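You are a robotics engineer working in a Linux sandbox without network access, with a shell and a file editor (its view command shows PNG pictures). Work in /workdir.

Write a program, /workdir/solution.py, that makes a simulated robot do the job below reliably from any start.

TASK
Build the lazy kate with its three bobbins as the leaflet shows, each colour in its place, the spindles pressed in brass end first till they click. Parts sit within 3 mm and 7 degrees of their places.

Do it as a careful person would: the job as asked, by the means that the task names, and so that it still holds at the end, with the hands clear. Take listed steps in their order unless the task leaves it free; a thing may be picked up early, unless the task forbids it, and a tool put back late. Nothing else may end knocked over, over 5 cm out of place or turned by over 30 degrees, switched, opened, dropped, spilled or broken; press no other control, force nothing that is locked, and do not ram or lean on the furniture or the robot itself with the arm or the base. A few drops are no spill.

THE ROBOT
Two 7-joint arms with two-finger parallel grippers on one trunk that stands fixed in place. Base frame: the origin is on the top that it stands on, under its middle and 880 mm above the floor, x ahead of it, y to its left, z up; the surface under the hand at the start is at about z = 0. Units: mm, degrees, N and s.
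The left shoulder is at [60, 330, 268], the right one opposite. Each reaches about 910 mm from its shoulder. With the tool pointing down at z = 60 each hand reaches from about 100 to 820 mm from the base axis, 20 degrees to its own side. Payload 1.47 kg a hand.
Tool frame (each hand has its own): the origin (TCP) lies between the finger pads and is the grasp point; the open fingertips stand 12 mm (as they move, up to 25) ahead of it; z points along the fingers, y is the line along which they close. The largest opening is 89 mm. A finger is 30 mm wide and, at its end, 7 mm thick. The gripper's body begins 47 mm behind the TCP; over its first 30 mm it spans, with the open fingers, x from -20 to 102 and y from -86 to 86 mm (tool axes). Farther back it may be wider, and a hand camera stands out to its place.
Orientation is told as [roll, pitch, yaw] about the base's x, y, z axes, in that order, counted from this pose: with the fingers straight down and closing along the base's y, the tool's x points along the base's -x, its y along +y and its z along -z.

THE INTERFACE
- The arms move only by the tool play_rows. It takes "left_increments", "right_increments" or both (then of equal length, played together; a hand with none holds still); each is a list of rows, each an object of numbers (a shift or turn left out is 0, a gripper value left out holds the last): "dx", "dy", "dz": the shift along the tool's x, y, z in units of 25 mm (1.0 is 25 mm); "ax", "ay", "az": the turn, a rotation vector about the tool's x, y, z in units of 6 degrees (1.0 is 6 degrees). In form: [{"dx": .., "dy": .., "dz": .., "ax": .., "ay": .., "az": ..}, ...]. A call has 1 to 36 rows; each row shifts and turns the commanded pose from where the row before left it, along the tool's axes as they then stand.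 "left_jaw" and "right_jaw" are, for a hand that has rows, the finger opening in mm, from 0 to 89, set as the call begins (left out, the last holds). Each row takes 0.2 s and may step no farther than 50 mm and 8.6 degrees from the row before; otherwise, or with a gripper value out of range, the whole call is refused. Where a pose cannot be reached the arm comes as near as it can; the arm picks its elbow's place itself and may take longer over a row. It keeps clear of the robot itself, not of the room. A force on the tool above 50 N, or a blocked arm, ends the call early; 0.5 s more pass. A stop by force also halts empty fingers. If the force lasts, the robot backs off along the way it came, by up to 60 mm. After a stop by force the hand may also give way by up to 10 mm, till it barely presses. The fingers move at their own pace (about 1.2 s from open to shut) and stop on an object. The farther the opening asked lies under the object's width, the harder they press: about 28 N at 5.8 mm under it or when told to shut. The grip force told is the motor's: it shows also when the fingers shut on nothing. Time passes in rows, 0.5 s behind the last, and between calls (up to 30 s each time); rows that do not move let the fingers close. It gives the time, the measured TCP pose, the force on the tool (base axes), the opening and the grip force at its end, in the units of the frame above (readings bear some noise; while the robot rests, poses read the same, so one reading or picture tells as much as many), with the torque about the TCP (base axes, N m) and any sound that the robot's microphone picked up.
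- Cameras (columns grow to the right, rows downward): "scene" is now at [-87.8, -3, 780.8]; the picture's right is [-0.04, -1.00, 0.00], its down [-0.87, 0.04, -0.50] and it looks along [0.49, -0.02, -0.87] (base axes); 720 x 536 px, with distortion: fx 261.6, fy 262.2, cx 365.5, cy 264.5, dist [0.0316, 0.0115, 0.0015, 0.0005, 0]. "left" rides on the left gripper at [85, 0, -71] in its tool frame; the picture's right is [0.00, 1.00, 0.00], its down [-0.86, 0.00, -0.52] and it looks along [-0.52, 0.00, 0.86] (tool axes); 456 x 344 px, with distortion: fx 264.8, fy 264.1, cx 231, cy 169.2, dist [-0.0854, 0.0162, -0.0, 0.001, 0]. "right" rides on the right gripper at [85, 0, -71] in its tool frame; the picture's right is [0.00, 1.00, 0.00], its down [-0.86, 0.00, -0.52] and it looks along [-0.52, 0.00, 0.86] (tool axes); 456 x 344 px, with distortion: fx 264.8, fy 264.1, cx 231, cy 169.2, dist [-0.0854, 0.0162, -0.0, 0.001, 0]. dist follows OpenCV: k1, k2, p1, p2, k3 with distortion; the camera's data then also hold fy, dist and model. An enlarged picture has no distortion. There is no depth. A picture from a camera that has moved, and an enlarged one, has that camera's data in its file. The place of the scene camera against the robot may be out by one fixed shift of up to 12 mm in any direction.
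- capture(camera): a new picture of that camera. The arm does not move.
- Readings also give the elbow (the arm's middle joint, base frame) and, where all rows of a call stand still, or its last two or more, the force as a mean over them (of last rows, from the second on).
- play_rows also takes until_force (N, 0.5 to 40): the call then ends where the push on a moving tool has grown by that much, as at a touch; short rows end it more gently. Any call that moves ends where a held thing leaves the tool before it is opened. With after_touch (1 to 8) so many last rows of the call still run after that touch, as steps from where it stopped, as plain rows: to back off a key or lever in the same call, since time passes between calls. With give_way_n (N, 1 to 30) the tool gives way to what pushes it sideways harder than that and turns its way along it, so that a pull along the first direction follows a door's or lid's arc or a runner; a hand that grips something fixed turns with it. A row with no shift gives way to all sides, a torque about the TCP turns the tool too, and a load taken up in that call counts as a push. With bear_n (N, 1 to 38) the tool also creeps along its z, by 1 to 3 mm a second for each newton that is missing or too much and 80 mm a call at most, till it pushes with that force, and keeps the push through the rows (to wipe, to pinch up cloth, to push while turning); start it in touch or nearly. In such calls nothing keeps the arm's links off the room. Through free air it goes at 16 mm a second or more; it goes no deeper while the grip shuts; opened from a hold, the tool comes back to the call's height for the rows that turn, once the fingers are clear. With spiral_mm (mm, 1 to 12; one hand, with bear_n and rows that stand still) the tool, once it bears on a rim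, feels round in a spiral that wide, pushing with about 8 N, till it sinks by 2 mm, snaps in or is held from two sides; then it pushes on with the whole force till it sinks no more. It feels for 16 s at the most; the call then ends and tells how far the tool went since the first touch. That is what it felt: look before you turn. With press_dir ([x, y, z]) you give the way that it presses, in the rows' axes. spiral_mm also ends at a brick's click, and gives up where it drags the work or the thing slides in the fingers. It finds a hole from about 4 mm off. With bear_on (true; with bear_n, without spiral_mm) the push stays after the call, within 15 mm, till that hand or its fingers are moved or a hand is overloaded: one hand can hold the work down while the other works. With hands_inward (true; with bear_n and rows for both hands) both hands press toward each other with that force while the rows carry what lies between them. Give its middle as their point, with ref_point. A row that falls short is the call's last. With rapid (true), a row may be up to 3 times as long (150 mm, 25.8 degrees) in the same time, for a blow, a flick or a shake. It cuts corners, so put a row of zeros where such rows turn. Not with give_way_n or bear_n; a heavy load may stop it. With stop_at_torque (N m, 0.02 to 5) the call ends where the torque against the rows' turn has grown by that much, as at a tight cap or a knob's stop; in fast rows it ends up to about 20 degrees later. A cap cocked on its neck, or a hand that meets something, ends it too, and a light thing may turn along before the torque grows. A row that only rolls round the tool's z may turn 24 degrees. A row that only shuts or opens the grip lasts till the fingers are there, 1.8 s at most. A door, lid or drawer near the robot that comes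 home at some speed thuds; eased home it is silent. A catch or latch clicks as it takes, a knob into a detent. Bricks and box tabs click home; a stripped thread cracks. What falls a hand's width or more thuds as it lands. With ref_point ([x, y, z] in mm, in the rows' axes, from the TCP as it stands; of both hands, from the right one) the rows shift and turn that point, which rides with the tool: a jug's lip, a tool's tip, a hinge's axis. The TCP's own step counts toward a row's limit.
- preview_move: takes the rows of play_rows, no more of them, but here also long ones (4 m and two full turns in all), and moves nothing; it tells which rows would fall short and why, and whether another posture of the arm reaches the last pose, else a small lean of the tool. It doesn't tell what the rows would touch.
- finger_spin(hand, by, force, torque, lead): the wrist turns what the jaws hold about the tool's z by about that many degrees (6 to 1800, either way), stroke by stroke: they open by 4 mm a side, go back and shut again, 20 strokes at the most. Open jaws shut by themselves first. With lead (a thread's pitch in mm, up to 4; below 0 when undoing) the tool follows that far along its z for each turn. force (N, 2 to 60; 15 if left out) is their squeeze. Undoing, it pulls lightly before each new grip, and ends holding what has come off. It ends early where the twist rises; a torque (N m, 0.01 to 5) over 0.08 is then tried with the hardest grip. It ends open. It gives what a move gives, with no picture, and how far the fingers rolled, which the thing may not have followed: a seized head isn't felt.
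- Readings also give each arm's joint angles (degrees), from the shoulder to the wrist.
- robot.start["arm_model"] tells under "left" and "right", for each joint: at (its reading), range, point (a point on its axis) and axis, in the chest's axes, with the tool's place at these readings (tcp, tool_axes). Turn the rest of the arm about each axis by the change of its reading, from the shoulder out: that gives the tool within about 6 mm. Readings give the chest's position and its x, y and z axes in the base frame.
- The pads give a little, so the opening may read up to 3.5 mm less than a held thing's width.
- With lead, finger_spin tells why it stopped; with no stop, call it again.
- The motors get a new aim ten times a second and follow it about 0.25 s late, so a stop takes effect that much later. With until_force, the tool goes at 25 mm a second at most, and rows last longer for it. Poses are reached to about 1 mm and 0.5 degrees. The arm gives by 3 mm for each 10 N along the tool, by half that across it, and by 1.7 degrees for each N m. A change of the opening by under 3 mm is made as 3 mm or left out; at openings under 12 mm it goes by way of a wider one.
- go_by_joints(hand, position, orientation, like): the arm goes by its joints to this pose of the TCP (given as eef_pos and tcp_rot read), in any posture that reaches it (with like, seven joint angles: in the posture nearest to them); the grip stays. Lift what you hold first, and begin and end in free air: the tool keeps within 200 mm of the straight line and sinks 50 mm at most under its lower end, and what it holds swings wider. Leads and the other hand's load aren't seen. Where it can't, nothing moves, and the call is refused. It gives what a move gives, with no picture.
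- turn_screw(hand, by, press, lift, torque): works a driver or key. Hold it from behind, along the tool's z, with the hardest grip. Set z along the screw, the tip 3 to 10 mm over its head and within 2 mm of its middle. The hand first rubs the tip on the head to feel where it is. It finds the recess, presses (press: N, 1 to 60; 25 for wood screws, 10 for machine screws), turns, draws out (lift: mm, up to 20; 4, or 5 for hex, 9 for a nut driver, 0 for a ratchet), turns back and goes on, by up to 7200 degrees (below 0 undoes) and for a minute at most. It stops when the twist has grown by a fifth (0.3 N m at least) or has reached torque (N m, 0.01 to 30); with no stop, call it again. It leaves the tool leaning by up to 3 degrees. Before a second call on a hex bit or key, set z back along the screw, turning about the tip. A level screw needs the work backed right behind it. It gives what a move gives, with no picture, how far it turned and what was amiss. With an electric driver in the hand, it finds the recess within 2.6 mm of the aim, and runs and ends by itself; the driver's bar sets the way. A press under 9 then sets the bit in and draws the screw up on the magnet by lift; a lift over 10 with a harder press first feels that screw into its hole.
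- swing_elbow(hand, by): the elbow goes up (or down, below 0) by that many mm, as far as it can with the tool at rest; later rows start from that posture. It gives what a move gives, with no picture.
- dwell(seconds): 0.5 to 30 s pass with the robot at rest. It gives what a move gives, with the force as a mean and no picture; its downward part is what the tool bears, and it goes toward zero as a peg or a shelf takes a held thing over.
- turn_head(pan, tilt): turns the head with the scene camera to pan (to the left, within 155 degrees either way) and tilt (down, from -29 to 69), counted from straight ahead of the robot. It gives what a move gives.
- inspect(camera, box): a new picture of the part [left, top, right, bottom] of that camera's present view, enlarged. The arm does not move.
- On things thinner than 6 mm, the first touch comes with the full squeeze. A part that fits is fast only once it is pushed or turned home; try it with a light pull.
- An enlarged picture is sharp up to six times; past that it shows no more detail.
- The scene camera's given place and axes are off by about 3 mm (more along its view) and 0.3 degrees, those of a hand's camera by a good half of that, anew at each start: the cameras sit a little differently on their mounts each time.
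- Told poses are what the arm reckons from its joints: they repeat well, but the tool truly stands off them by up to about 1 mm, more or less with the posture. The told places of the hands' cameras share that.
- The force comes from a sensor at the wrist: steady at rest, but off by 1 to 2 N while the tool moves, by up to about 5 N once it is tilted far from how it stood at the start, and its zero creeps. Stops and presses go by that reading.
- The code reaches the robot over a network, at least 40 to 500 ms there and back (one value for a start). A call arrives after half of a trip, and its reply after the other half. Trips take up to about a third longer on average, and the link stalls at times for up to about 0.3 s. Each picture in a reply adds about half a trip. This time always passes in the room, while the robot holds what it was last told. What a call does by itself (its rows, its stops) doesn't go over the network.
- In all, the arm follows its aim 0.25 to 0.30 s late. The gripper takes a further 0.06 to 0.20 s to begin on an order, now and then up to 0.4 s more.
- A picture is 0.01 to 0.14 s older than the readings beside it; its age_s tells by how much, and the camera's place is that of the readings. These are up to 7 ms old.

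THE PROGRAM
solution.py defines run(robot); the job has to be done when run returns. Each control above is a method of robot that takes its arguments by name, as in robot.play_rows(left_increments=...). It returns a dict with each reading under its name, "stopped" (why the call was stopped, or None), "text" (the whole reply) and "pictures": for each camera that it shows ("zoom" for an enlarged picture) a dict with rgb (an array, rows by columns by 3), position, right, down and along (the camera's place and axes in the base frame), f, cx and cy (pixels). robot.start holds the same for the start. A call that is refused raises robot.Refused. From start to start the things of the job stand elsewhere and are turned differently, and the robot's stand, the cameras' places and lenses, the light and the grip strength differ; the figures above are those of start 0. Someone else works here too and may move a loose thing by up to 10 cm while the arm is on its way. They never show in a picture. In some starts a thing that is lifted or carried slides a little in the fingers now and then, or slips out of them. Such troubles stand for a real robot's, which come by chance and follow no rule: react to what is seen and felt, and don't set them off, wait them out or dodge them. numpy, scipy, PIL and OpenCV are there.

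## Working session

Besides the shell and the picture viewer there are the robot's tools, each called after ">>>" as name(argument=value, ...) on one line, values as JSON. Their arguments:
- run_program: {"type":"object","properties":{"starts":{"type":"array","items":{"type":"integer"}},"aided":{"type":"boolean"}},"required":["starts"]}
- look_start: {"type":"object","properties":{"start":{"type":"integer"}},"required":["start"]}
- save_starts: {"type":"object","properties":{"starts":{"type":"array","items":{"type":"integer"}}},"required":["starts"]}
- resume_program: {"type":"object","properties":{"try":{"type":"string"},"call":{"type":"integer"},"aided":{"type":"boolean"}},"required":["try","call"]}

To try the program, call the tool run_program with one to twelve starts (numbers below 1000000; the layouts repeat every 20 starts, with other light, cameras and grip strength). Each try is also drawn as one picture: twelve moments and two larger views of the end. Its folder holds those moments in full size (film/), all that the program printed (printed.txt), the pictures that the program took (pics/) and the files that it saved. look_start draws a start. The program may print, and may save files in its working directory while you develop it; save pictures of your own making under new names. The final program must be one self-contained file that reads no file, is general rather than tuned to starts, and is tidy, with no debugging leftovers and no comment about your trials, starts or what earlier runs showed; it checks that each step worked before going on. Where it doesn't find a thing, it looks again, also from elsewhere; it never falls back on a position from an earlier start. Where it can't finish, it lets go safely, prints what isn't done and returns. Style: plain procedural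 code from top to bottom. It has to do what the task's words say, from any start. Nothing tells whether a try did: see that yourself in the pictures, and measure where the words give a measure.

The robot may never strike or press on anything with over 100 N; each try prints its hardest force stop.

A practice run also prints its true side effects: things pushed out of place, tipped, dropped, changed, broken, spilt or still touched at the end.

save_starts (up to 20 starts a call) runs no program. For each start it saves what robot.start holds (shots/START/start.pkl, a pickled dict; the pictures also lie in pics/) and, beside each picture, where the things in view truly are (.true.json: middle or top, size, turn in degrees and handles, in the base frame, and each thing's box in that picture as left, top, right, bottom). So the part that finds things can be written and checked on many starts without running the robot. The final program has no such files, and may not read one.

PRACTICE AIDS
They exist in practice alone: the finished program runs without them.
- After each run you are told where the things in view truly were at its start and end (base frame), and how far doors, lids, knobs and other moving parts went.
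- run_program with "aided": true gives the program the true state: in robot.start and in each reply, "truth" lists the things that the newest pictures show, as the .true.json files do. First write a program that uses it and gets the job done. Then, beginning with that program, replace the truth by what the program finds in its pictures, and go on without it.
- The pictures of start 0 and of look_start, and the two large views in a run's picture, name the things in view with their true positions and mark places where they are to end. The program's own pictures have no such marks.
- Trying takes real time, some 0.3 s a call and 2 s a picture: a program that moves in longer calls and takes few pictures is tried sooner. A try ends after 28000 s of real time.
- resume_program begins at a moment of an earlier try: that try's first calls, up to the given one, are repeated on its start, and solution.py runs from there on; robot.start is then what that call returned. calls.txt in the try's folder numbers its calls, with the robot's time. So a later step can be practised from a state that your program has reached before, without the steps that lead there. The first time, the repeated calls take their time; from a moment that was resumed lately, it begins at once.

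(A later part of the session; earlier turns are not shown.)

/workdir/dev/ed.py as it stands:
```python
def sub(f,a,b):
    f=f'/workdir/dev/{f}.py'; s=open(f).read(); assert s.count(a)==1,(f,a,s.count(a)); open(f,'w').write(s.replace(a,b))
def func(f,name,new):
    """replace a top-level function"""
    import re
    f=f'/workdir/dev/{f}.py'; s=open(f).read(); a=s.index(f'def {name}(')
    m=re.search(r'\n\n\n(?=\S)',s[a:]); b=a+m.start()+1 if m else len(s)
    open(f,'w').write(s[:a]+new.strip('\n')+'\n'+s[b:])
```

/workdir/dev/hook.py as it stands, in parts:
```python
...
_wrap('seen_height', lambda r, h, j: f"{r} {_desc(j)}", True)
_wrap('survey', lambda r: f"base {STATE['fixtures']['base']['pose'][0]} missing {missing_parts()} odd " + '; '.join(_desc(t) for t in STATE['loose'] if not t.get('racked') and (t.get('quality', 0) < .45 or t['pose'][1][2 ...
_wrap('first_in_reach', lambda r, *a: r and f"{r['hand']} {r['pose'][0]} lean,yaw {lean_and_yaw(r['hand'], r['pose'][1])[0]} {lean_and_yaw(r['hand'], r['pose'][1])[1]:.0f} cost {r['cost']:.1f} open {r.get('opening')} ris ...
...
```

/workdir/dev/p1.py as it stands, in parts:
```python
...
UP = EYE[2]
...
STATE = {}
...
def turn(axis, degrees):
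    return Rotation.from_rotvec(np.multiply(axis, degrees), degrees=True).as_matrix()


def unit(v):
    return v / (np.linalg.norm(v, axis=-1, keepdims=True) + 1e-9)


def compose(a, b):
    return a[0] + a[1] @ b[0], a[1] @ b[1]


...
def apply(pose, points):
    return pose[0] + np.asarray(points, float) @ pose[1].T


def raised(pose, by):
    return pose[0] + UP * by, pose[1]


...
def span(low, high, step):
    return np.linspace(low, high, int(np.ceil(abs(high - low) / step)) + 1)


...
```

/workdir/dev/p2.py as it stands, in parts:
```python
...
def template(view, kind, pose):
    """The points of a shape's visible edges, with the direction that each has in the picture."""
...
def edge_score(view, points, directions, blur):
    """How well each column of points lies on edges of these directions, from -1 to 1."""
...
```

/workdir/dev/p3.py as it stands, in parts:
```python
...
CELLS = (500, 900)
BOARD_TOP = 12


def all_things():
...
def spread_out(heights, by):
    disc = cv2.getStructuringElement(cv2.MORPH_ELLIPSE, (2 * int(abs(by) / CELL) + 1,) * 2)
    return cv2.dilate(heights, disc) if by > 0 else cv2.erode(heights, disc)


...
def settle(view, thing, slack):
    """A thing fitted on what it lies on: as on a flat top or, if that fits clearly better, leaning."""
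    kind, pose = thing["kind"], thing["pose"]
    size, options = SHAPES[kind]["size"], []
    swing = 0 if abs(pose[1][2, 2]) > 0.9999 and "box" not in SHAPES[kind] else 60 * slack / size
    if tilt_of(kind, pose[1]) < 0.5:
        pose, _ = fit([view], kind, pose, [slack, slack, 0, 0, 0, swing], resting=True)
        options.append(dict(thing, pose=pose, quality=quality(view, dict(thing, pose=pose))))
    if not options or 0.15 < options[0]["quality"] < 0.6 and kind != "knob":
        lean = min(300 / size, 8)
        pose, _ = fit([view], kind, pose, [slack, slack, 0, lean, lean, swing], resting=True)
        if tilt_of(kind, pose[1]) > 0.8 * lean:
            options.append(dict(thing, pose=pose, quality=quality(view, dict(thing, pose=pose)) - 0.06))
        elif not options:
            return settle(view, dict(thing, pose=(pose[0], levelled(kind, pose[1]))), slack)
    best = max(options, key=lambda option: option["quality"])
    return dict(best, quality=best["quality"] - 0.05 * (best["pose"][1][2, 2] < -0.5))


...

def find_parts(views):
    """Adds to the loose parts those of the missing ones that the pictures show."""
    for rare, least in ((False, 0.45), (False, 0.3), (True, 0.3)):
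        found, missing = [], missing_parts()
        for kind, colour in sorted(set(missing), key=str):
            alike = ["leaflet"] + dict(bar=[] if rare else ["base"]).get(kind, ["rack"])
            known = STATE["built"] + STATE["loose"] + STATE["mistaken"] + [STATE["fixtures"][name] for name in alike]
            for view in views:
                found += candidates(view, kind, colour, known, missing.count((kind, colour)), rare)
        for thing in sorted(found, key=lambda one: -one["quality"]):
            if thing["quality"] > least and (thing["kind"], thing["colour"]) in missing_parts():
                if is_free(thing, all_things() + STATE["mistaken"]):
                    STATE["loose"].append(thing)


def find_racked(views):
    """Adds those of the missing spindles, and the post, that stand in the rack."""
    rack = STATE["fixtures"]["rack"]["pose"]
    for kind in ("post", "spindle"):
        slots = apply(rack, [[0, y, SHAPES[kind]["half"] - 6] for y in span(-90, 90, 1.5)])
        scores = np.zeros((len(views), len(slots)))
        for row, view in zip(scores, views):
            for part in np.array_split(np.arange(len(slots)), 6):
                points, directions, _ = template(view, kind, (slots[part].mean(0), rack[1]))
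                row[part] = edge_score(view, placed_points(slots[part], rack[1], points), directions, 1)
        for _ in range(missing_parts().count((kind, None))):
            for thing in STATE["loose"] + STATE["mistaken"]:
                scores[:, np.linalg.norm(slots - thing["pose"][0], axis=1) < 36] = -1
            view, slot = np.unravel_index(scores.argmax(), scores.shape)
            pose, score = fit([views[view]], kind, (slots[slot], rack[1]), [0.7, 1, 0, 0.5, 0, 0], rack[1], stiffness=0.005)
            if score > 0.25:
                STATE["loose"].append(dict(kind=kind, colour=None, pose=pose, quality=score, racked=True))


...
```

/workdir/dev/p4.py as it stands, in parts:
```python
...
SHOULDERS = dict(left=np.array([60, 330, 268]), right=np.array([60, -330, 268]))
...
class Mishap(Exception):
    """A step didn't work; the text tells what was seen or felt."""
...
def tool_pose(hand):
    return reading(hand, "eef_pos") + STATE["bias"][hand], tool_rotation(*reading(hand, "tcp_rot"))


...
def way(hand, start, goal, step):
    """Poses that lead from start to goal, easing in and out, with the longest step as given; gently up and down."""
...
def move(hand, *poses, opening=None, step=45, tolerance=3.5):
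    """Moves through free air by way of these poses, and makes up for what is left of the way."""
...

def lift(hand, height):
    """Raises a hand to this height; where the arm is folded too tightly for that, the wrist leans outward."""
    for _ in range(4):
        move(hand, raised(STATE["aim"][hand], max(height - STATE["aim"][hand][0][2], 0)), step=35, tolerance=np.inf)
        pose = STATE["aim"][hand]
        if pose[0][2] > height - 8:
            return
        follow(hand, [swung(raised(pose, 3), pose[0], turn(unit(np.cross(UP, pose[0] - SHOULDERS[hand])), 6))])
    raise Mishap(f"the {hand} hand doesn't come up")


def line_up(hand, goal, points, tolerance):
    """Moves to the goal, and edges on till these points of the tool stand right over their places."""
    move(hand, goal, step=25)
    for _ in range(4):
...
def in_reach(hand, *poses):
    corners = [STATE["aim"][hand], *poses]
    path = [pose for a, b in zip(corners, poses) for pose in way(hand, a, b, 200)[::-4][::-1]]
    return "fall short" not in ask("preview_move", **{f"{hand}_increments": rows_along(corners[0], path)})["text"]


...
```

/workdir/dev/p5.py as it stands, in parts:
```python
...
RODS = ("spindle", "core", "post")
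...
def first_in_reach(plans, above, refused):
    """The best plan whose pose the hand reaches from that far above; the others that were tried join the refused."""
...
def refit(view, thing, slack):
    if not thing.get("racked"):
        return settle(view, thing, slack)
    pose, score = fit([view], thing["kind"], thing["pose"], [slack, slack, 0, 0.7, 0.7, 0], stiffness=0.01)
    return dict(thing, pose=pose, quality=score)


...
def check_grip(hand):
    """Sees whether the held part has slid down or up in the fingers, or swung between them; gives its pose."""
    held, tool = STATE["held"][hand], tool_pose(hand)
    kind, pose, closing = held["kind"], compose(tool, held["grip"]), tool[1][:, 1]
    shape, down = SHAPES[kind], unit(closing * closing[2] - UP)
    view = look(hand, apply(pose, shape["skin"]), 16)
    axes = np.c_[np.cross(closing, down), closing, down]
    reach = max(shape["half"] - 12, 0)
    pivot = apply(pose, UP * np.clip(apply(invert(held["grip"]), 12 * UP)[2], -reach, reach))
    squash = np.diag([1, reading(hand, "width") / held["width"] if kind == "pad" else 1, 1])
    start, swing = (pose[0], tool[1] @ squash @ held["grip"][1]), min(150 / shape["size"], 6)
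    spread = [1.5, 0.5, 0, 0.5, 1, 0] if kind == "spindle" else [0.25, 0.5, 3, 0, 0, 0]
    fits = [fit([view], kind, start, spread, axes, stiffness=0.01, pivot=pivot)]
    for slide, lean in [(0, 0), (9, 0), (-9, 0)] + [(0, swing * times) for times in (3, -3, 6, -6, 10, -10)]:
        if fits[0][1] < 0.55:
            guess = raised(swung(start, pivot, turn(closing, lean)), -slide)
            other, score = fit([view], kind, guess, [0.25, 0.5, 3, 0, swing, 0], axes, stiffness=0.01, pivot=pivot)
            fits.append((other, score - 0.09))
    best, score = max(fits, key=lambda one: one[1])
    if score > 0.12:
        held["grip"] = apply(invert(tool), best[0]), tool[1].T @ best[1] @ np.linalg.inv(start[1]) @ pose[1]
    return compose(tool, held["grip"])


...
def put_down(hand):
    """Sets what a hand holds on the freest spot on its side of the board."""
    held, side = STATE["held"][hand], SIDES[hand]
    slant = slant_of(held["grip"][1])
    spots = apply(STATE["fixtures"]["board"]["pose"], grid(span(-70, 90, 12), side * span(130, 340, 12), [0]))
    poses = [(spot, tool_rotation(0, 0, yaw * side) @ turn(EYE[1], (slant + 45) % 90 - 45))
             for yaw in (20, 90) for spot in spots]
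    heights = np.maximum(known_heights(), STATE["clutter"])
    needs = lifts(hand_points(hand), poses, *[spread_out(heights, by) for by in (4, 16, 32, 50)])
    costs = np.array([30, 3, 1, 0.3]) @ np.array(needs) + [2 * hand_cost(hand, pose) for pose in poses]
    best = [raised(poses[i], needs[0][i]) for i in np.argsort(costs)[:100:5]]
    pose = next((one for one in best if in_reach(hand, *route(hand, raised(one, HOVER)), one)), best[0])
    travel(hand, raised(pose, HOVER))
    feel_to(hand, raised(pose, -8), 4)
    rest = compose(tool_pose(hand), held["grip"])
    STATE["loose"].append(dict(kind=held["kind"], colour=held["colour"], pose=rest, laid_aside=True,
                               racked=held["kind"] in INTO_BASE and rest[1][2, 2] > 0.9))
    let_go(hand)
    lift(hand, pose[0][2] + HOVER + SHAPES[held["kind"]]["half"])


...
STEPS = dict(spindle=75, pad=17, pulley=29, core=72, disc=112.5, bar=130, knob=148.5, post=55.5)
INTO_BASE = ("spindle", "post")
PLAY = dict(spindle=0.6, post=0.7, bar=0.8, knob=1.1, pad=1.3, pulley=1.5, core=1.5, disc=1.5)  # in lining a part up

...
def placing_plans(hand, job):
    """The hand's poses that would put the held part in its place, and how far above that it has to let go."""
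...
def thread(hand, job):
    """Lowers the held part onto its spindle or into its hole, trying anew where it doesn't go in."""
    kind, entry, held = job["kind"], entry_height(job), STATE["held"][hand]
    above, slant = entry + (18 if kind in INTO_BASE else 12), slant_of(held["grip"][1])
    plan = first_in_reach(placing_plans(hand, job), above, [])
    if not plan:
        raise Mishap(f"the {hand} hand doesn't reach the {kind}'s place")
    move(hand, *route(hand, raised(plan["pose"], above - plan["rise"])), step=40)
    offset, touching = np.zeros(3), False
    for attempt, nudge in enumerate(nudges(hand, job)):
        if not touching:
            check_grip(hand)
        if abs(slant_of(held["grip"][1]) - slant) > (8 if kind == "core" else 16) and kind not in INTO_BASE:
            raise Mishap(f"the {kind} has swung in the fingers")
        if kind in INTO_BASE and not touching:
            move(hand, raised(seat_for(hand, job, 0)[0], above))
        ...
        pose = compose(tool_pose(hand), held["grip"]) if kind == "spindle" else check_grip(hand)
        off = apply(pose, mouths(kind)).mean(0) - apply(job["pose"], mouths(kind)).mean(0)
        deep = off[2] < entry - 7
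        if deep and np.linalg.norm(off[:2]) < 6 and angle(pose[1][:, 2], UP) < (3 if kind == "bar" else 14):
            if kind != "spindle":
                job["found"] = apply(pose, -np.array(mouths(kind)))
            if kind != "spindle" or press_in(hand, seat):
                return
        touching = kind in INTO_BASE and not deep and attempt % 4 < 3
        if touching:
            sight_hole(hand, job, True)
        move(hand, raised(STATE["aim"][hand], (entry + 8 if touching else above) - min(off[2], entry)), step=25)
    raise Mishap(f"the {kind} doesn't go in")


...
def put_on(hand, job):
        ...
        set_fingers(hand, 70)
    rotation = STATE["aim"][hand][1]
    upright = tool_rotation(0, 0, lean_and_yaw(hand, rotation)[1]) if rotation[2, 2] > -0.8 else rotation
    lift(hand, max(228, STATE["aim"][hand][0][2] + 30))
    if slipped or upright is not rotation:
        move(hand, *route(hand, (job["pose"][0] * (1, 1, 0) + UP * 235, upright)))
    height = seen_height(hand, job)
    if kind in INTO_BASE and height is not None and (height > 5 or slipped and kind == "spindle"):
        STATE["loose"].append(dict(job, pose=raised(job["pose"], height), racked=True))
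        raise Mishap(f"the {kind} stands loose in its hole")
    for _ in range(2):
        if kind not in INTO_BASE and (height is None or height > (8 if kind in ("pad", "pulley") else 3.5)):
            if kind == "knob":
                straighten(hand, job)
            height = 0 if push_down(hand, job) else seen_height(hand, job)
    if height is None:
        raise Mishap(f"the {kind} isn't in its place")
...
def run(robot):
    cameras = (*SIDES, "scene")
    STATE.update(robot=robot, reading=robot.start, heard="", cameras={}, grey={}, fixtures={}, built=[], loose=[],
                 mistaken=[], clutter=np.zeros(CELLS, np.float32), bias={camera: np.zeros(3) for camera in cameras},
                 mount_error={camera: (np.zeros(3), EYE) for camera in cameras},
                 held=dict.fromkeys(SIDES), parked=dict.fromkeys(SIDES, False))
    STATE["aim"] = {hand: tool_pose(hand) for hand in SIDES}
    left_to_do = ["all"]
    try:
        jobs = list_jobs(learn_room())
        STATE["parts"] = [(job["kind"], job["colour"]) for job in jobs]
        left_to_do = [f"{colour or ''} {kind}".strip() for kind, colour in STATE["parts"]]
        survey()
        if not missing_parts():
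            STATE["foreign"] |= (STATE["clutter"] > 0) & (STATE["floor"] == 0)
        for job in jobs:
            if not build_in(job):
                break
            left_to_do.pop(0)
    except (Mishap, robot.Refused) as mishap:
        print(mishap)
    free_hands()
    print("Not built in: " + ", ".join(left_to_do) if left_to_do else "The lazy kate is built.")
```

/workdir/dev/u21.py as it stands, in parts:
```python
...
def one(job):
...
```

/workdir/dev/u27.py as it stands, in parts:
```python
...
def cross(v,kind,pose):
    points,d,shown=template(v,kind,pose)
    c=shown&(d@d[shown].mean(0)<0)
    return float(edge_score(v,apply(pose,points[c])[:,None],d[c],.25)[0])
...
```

View /workdir/m1.png

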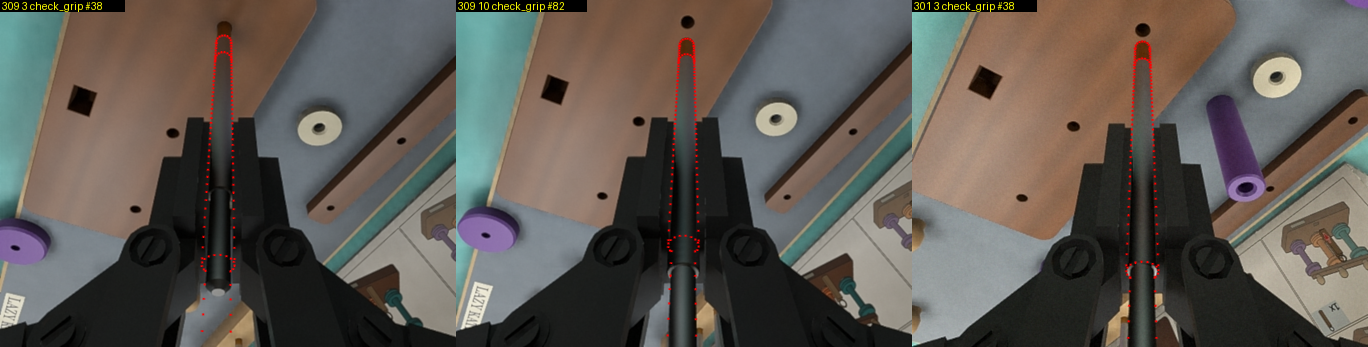

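```bash
cd /workdir/dev && cat > e4.py <<'E'
from ed import *
open('p2.py','a').write('''

def crosswise(view, kind, pose):
    """How well a shape's edges that run across most of its others lie on a picture's; a mere straight edge has none."""
    points, directions, shown = template(view, kind, pose)
    across = shown & (directions @ directions[shown].sum(0) < 0)
    return edge_score(view, apply(pose, points[across])[:, None], directions[across], 0.25)[0] if across.any() else 0.0
''')
sub('p3','''    return dict(best, quality=best["quality"] - 0.05 * (best["pose"][1][2, 2] < -0.5))
''','''    most = 1 if kind == "spindle" else 0.1 + 1.7 * crosswise(view, kind, best["pose"])
    return dict(best, quality=min(best["quality"], most) - 0.05 * (best["pose"][1][2, 2] < -0.5))
''')
sub('p3','''                    STATE["loose"].append(thing)
''','''                    add_loose(thing)
''')
sub('p3','''def find_parts(views''','''def add_loose(thing):
    """Notes a loose part. A spindle or the post that stands upright is known by its edges alone, as in the rack."""
    STATE["loose"].append(dict(thing, upright=thing["kind"] in INTO_BASE and thing["pose"][1][2, 2] > 0.9))


def find_parts(views''')
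sub('p3','STATE["loose"].append(dict(kind=kind, colour=None, pose=pose, quality=score, racked=True))','add_loose(dict(kind=kind, colour=None, pose=pose, quality=score))')
sub('p5','''    rest = compose(tool_pose(hand), held["grip"])
    STATE["loose"].append(dict(kind=held["kind"], colour=held["colour"], pose=rest, laid_aside=True,
                               racked=held["kind"] in INTO_BASE and rest[1][2, 2] > 0.9))
''','''    add_loose(dict(kind=held["kind"], colour=held["colour"], pose=compose(tool_pose(hand), held["grip"]), laid_aside=True))
''')
sub('p5','''STATE["loose"].append(dict(job, pose=raised(job["pose"], height), racked=True))''','''add_loose(dict(job, pose=raised(job["pose"], height)))''')
sub('p5','''INTO_BASE = ("spindle", "post")
''','')
sub('p3','''BOARD_TOP = 12
''','''BOARD_TOP = 12
INTO_BASE = ("spindle", "post")
''')
import re
for f in ('p3.py','p5.py'):
    s=open(f).read(); s=s.replace('"racked"','"upright"').replace('racked=','upright='); open(f,'w').write(s)
sub('p5','''            STATE["foreign"] |= (STATE["clutter"] > 0) & (STATE["floor"] == 0)''','''            STATE["foreign"] |= spread_out(STATE["clutter"] * (STATE["floor"] == 0), 8) > 0''')
func('p4','lift','''
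def lift(hand, height):
    """Raises a hand to this height; where the arm can't go straight up, the wrist leans or turns on the way."""
    goal = raised(STATE["aim"][hand], max(height - STATE["aim"][hand][0][2], 0))
    for _ in range(5):
        move(hand, goal, step=35, tolerance=np.inf)
        pose = STATE["aim"][hand]
        if pose[0][2] > height - 8:
            return
        upright, outward = unit(np.cross(pose[1][:, 2], -UP)), unit(np.cross(UP, pose[0] - SHOULDERS[hand]))
        goals = [(goal[0], turn(axis, by) @ pose[1]) for by in (12, 30) for axis in (outward, upright, UP, -UP)]
        goal = next((one for one in goals if in_reach(hand, one)), (goal[0], turn(upright + outward, 8) @ pose[1]))
    raise Mishap(f"the {hand} hand doesn't come up")
''')
sub('p5','''    for slide, lean in [(0, 0), (9, 0), (-9, 0)] + [(0, swing * times) for times in (3, -3, 6, -6, 10, -10)]:
        if fits[0][1] < 0.55:
''','''    slides = span(-8, 40, 4) if kind == "spindle" else (-9, 0, 9, 18, 27) if kind in RODS else (-9, 0, 9)
    for slide, lean in [(slide, 0) for slide in slides] + [(0, swing * times) for times in (3, -3, 6, -6, 10, -10)]:
        if fits[0][1] < 0.55 or kind == "spindle":
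''')
sub('p5','''    best, score = max(fits, key=lambda one: one[1])
    if score > 0.12:''','''    best, score = max(fits, key=lambda one: one[1] + (crosswise(view, kind, one[0]) if kind == "spindle" else 0))
    if score > 0.12:''')
sub('p5','''    plan = first_in_reach(placing_plans(hand, job), above, [])
''','''    hover = above + 25 * (kind in INTO_BASE)
    plan = first_in_reach(placing_plans(hand, job), hover, [])
''')
sub('p5','raised(plan["pose"], above - plan["rise"])), step=40)','raised(plan["pose"], hover - plan["rise"])), step=40)')
sub('p5','touching = kind in INTO_BASE and not deep and attempt % 4 < 3','touching = kind in INTO_BASE and abs(off[2] - entry) < 4.5 and attempt % 4 < 3')
E
python3 e4.py; sed -i "s/get('racked')/get('upright')/" hook.py; grep -n "racked" p*.py; cat u21.py | head -30; cat u15.py
```

```text
p3.py:277:def find_racked(views):
p5.py:109:    find_racked(views)
# offline check_grip against the truth: u21.py runs kind
from rl import *
import re
from multiprocessing import Pool
g=loadsrc('p1','p2','p3','p4','p5')
if os.environ.get('X'): exec(open(os.environ['X']).read(),g)
NAME={'felt brake pad':'pad','bobbin pulley':'pulley','bobbin core':'core','bobbin end disc':'disc','spindle knob':'knob','top bar':'bar','yarn guide post':'post'}
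def one(job):
    run,i,first=job
    r,a,V=load(g,run,i); g['look']=lambda *x:V[0]; h=a[0]; kind=g['STATE']['held'][h]['kind']
    nom=g['compose'](g['tool_pose'](h),g['STATE']['held'][h]['grip'])
    p=g['check_grip'](h)
    c=[o for o in V[0]['truth'] or [] if NAME.get(o['name'])==kind]
    if not c: return None
    o=min(c,key=lambda o:np.linalg.norm(o['centre']-p[0]))
    if np.linalg.norm(o['centre']-p[0])>40: return None
    t=lambda q:g['angle'](q[1][:,2],g['UP']); T=o['tilt']
    if kind in('pad','core','bar') and T>90: T=180-T
    return run[-12:-9]+run[-3:],i,first,p[0]-o['centre'],t(p),T,g['match'](V[0],kind,p),nom[0]-o['centre'],t(nom)
jobs=[]
for run in sorted(glob.glob('/workdir/runs/'+sys.argv[1])):
    prev=''
    for l in open(run+'/log.txt'):
        m=re.match(r'check_grip\[(\d+)\].*?: (\w+)',l)
        if m and m[2]==sys.argv[2]: jobs.append((run,int(m[1]),prev=='look_closely'))
        m=re.match(r'(look_closely|check_grip)',l)
        if m: prev=m[1]
with Pool(4) as P: R=[r for r in P.map(one,jobs) if r]
for first in (True,False):
    S=[r for r in R if r[2]==first]
# offline replay of surveys: u15.py 'run:idx,idx'
from rl import *
g=loadsrc('p1','p2','p3','p4','p5'); globals().update(g); ims=[];L=[]
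NAME={'felt brake pad':'pad','bobbin pulley':'pulley','bobbin core':'core','bobbin end disc':'disc','spindle knob':'knob','top bar':'bar','yarn guide post':'post'}
g['park']=lambda h:None
for arg in sys.argv[1:]:
 pat,idx=arg.split(':')
 for run in sorted(glob.glob(f'/workdir/runs/{pat}')):
  for i in map(int,idx.split(',')):
    r,a,V=load(g,run,i); it=iter(V); g['look']=lambda *x:next(it); t0=time.time(); old=[id(t) for t in STATE['loose']]; keep=list(STATE['loose'])
    survey(); T=[o for v in V for o in v['truth'] or []]; out=[]
    for t in STATE['loose']:
        if id(t) in old or t.get('racked'): continue
        c=[o for o in T if NAME.get(o['name'],'spindle' if 'spindle' in o['name'] else '')==t['kind']]
        e=min([(np.linalg.norm(o['centre']-t['pose'][0]),o['tilt']) for o in c],default=(99,0)); tl=angle(t['pose'][1][:,2],UP)
        if i>1 or e[0]>5 or t['quality']<.45 or abs(e[1]-tl)>8: out.append(f"{t['kind']} {t['pose'][0].round().astype(int)} t{tl:.0f}/{e[1]} q{t['quality']:.2f} e{e[0]:.0f}")
    print(run[-3:],i,f'{time.time()-t0:.0f}s',missing_parts(),'; '.join(out),flush=True)
```

```bash
cd /workdir; cat mk.sh; ls dev; wc -l dev/p[1-5].py; cat dev/rl.py; cat dev/u15.py; cat dev/hook.py
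```

```text
#!/bin/bash
cat "$@" > /workdir/solution.py
col.py
cross.pkl
drop.py
drop3.py
e1.py
e10.py
e2.py
e3.py
e4.py
e5.py
e6.py
e7.py
e8.py
e9.py
ed.py
geo.py
hook.py
kinj.py
kn.py
kn2.py
kn3.py
lg.sh
lib0.py
p1.py
p2.py
p3.py
p4.py
p5.py
res.py
rl.py
sl.sh
slog.py
t1.py
t2.py
t3.py
t4.py
t5.py
t6.py
t7.py
t8.py
tl.py
u1.py
u10.py
u11.py
u12.py
u13.py
u14.py
u15.py
u16.py
u17.py
u18.py
u19.py
u2.py
u20.py
u21.py
u22.py
u23.py
u24.py
u25.py
u26.py
u27.py
u3.py
u4.py
u5.py
u6.py
u7.py
u8.py
u9.py
x1.py
  170 dev/p1.py
  218 dev/p2.py
  331 dev/p3.py
  263 dev/p4.py
  755 dev/p5.py
 1737 total
# record loader: rebuilds STATE and views for a record of a run
from tl import *
import copy
def zooms(run):
    calls=[int(l.split()[0]) for l in open(f'{run}/calls.txt') if 'inspect' in l]
    files=sorted(glob.glob(f'{run}/pics/*_zoom.png'),key=lambda f:int(os.path.basename(f).split('_')[0]))
    return dict(zip(calls,files))
def load(g,run,i):
    r=pk(f'{run}/rec{i:03d}')
    a,S,rd=copy.deepcopy(r['snap']); g['STATE'].clear(); g['STATE'].update(S); g['STATE']['reading']=rd
    g['STATE']['clutter']=np.zeros(g['CELLS'],np.float32)
    if S['fixtures']:
        g['lay_floor'](); cv2=g['cv2']; g['STATE']['foreign']=cv2.distanceTransform(np.uint8(g['STATE']['floor'] == 0), cv2.DIST_L2, 3) * 2 > 140
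    Z=zooms(run); V=[]
    for n,cam,meta,truth in r['pics']:
        p=dict(meta)
        if 'rgb' not in p: p['rgb']=np.array(Image.open(Z[n]).convert('RGB'))
        v=mkview(g,p,cam); v['rgb']=p['rgb']; v['truth']=truth; v['n']=n; V.append(v)
    return r,a,V
# offline replay of surveys: u15.py 'run:idx,idx'
from rl import *
g=loadsrc('p1','p2','p3','p4','p5'); globals().update(g); ims=[];L=[]
NAME={'felt brake pad':'pad','bobbin pulley':'pulley','bobbin core':'core','bobbin end disc':'disc','spindle knob':'knob','top bar':'bar','yarn guide post':'post'}
g['park']=lambda h:None
for arg in sys.argv[1:]:
 pat,idx=arg.split(':')
 for run in sorted(glob.glob(f'/workdir/runs/{pat}')):
  for i in map(int,idx.split(',')):
    r,a,V=load(g,run,i); it=iter(V); g['look']=lambda *x:next(it); t0=time.time(); old=[id(t) for t in STATE['loose']]; keep=list(STATE['loose'])
    survey(); T=[o for v in V for o in v['truth'] or []]; out=[]
    for t in STATE['loose']:
        if id(t) in old or t.get('racked'): continue
        c=[o for o in T if NAME.get(o['name'],'spindle' if 'spindle' in o['name'] else '')==t['kind']]
        e=min([(np.linalg.norm(o['centre']-t['pose'][0]),o['tilt']) for o in c],default=(99,0)); tl=angle(t['pose'][1][:,2],UP)
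        if i>1 or e[0]>5 or t['quality']<.45 or abs(e[1]-tl)>8: out.append(f"{t['kind']} {t['pose'][0].round().astype(int)} t{tl:.0f}/{e[1]} q{t['quality']:.2f} e{e[0]:.0f}")
    print(run[-3:],i,f'{time.time()-t0:.0f}s',missing_parts(),'; '.join(out),flush=True)


# ---- development hook (not part of the final program)
import pickle as _pk, time as _tm, copy as _cp, traceback as _tb
_LOG = open('log.txt', 'w'); _N = [0]; _PICS = []; _REC = []; _TRUTH = [None]; _T0 = _tm.time()
_LIMIT = [1400]
_NAME = {'felt brake pad': 'pad', 'bobbin pulley': 'pulley', 'bobbin core': 'core', 'bobbin end disc': 'disc', 'spindle knob': 'knob', 'top bar': 'bar', 'yarn guide post': 'post'}
np.set_printoptions(precision=1, suppress=True, linewidth=200)
def _log(*a): print(*a, file=_LOG); _LOG.flush()
def print(*a, **k):
    import builtins
    builtins.print(*a, **k)
    if not k: _log('!!', *a)
_ask = ask
def ask(control, **a):
    r = _ask(control, **a); _N[0] += 1
    if r.get('t', 0) > _LIMIT[0]: _LIMIT[0] = 1e9; raise TimeoutError('dev limit')
    if r.get('truth') is not None and r.get('pictures'): _TRUTH[0] = r['truth']
    if control == 'inspect': _PICS.append((_N[0], a['camera'], {k: v for k, v in r['pictures']['zoom'].items() if k != 'rgb'}, r.get('truth')))
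    elif control == 'play_rows':
        h = 'left' if 'left_increments' in a else 'right'
        ex = [l[:110] for l in r['text'].split('\n') if not l.startswith(('stopped', 't:', 'left_', 'right_', 'chest', 'head', 'left joints', 'right joints'))]
        _log(f"   #{_N[0]} t={r['t']} {h[0]} n={len(a[h + '_increments'])}{' g' if 'until_force' in a else ''} p={tool_pose(h)[0]} r={r[h + '_tcp_rot']} F={r[h + '_contact_force']} w={r[h + '_width']}", (r['stopped'] or '')[:70], *ex)
    elif control == 'preview_move':
        if 'every' not in r['text']: _log(f"   #{_N[0]} preview", r['text'][:200].replace('\n', ' '))
    else: _log(f"   #{_N[0]} t={r.get('t')}", control, r['stopped'] or '')
    return r
_fit = fit; _FIT = [0]
def fit(*a, **k):
    r = _fit(*a, **k)
    if a[3][0] in (0.25, 1.5): _FIT[0] = r[1]
    return r
def _desc(t, pose=None):
    pose = pose or t['pose']
    s = f"{t['kind']} {t.get('colour') or ''} {pose[0]} tilt {angle(pose[1][:, 2], UP):.1f} q={t.get('quality', 0):.2f}"
    c = [o for o in _TRUTH[0] or [] if _NAME.get(o['name'], 'spindle' if 'spindle' in o['name'] else '') == t['kind']]
    if c:
        o = min(c, key=lambda o: np.linalg.norm(o['centre'] - pose[0])); s += f" | err {pose[0] - o['centre']} true tilt {o['tilt']}"
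    return s
def _grip(h):
    g = STATE['held'][h]
    return g and f"grip {g['grip'][0]} up {np.degrees(g['grip'][1][:2, 2])}"
def _wrap(name, after=None, save=False):
    f = globals()[name]
    def w(*a, **k):
        n0, p0, t0 = _N[0], len(_PICS), _tm.process_time()
        if save: snap = _cp.deepcopy((a, {k: v for k, v in STATE.items() if k not in ('robot', 'reading', 'floor', 'clutter', 'foreign')}, {k: v for k, v in STATE['reading'].items() if k not in ('pictures', 'arm_model')}))
        r = 'raised'
        try:
            r = f(*a, **k); return r
        finally:
            try: txt = after(r, *a) if after and not (isinstance(r, str) and r == 'raised') else r
            except Exception as e: txt = repr(e)
            _log(f"{name}[{len(_REC)}] #{n0} ({_tm.process_time() - t0:.1f}s):", txt)
            if save:
                _REC.append(dict(name=name, n=n0, snap=snap, pics=_PICS[p0:], after=_cp.deepcopy((a, STATE['held'], STATE['loose']))))
                _pk.dump(_REC[-1], open(f'rec{len(_REC) - 1:03d}.pkl', 'wb'))
    globals()[name] = w
_wrap('look_closely', lambda r, h, t: _desc(t), True)
_wrap('check_grip', lambda r, h, *a: f"{_desc(dict(STATE['held'][h], quality=_FIT[0]), r)} {_grip(h)}", True)
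_wrap('sight_hole', lambda r, h, j, t: f"touch={t} offset {r} {_grip(h)}", True)
_wrap('seen_height', lambda r, h, j: f"{r} {_desc(j)}", True)
_wrap('survey', lambda r: f"base {STATE['fixtures']['base']['pose'][0]} missing {missing_parts()} odd " + '; '.join(_desc(t) for t in STATE['loose'] if not t.get('upright') and (t.get('quality', 0) < .45 or t['pose'][1][2, 2] < .99)), True)
_wrap('first_in_reach', lambda r, *a: r and f"{r['hand']} {r['pose'][0]} lean,yaw {lean_and_yaw(r['hand'], r['pose'][1])[0]} {lean_and_yaw(r['hand'], r['pose'][1])[1]:.0f} cost {r['cost']:.1f} open {r.get('opening')} rise {r.get('rise')}")
_wrap('learn_room', lambda r: f"{r} base {STATE['fixtures']['base']['pose'][0]} bias {STATE['bias']} mount {[STATE['mount_error'][h][0] for h in SIDES]}", True)
for _n in ('press_in', 'push_down', 'hand_over', 'straighten', 'put_down', 'search_with_hands'): _wrap(_n)
_build = build_in
def build_in(job):
    _log(f"=== JOB {job['kind']} {job['colour']} {on_its_spindles(job)['pose'][0]} t={STATE['reading']['t']} wall={_tm.time() - _T0:.0f}")
    return _build(job)
_run = run
def run(robot):
    try: _run(robot)
    except TimeoutError: _log('dev limit')
    except Exception:
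        _log(_tb.format_exc()); raise
    _log('END', STATE['reading']['t'], f"wall={_tm.time() - _T0:.0f}")
    look('scene', apply(STATE['fixtures']['base']['pose'], grid((-60, 60), (-125, 125), (0, 170))), 10)
```

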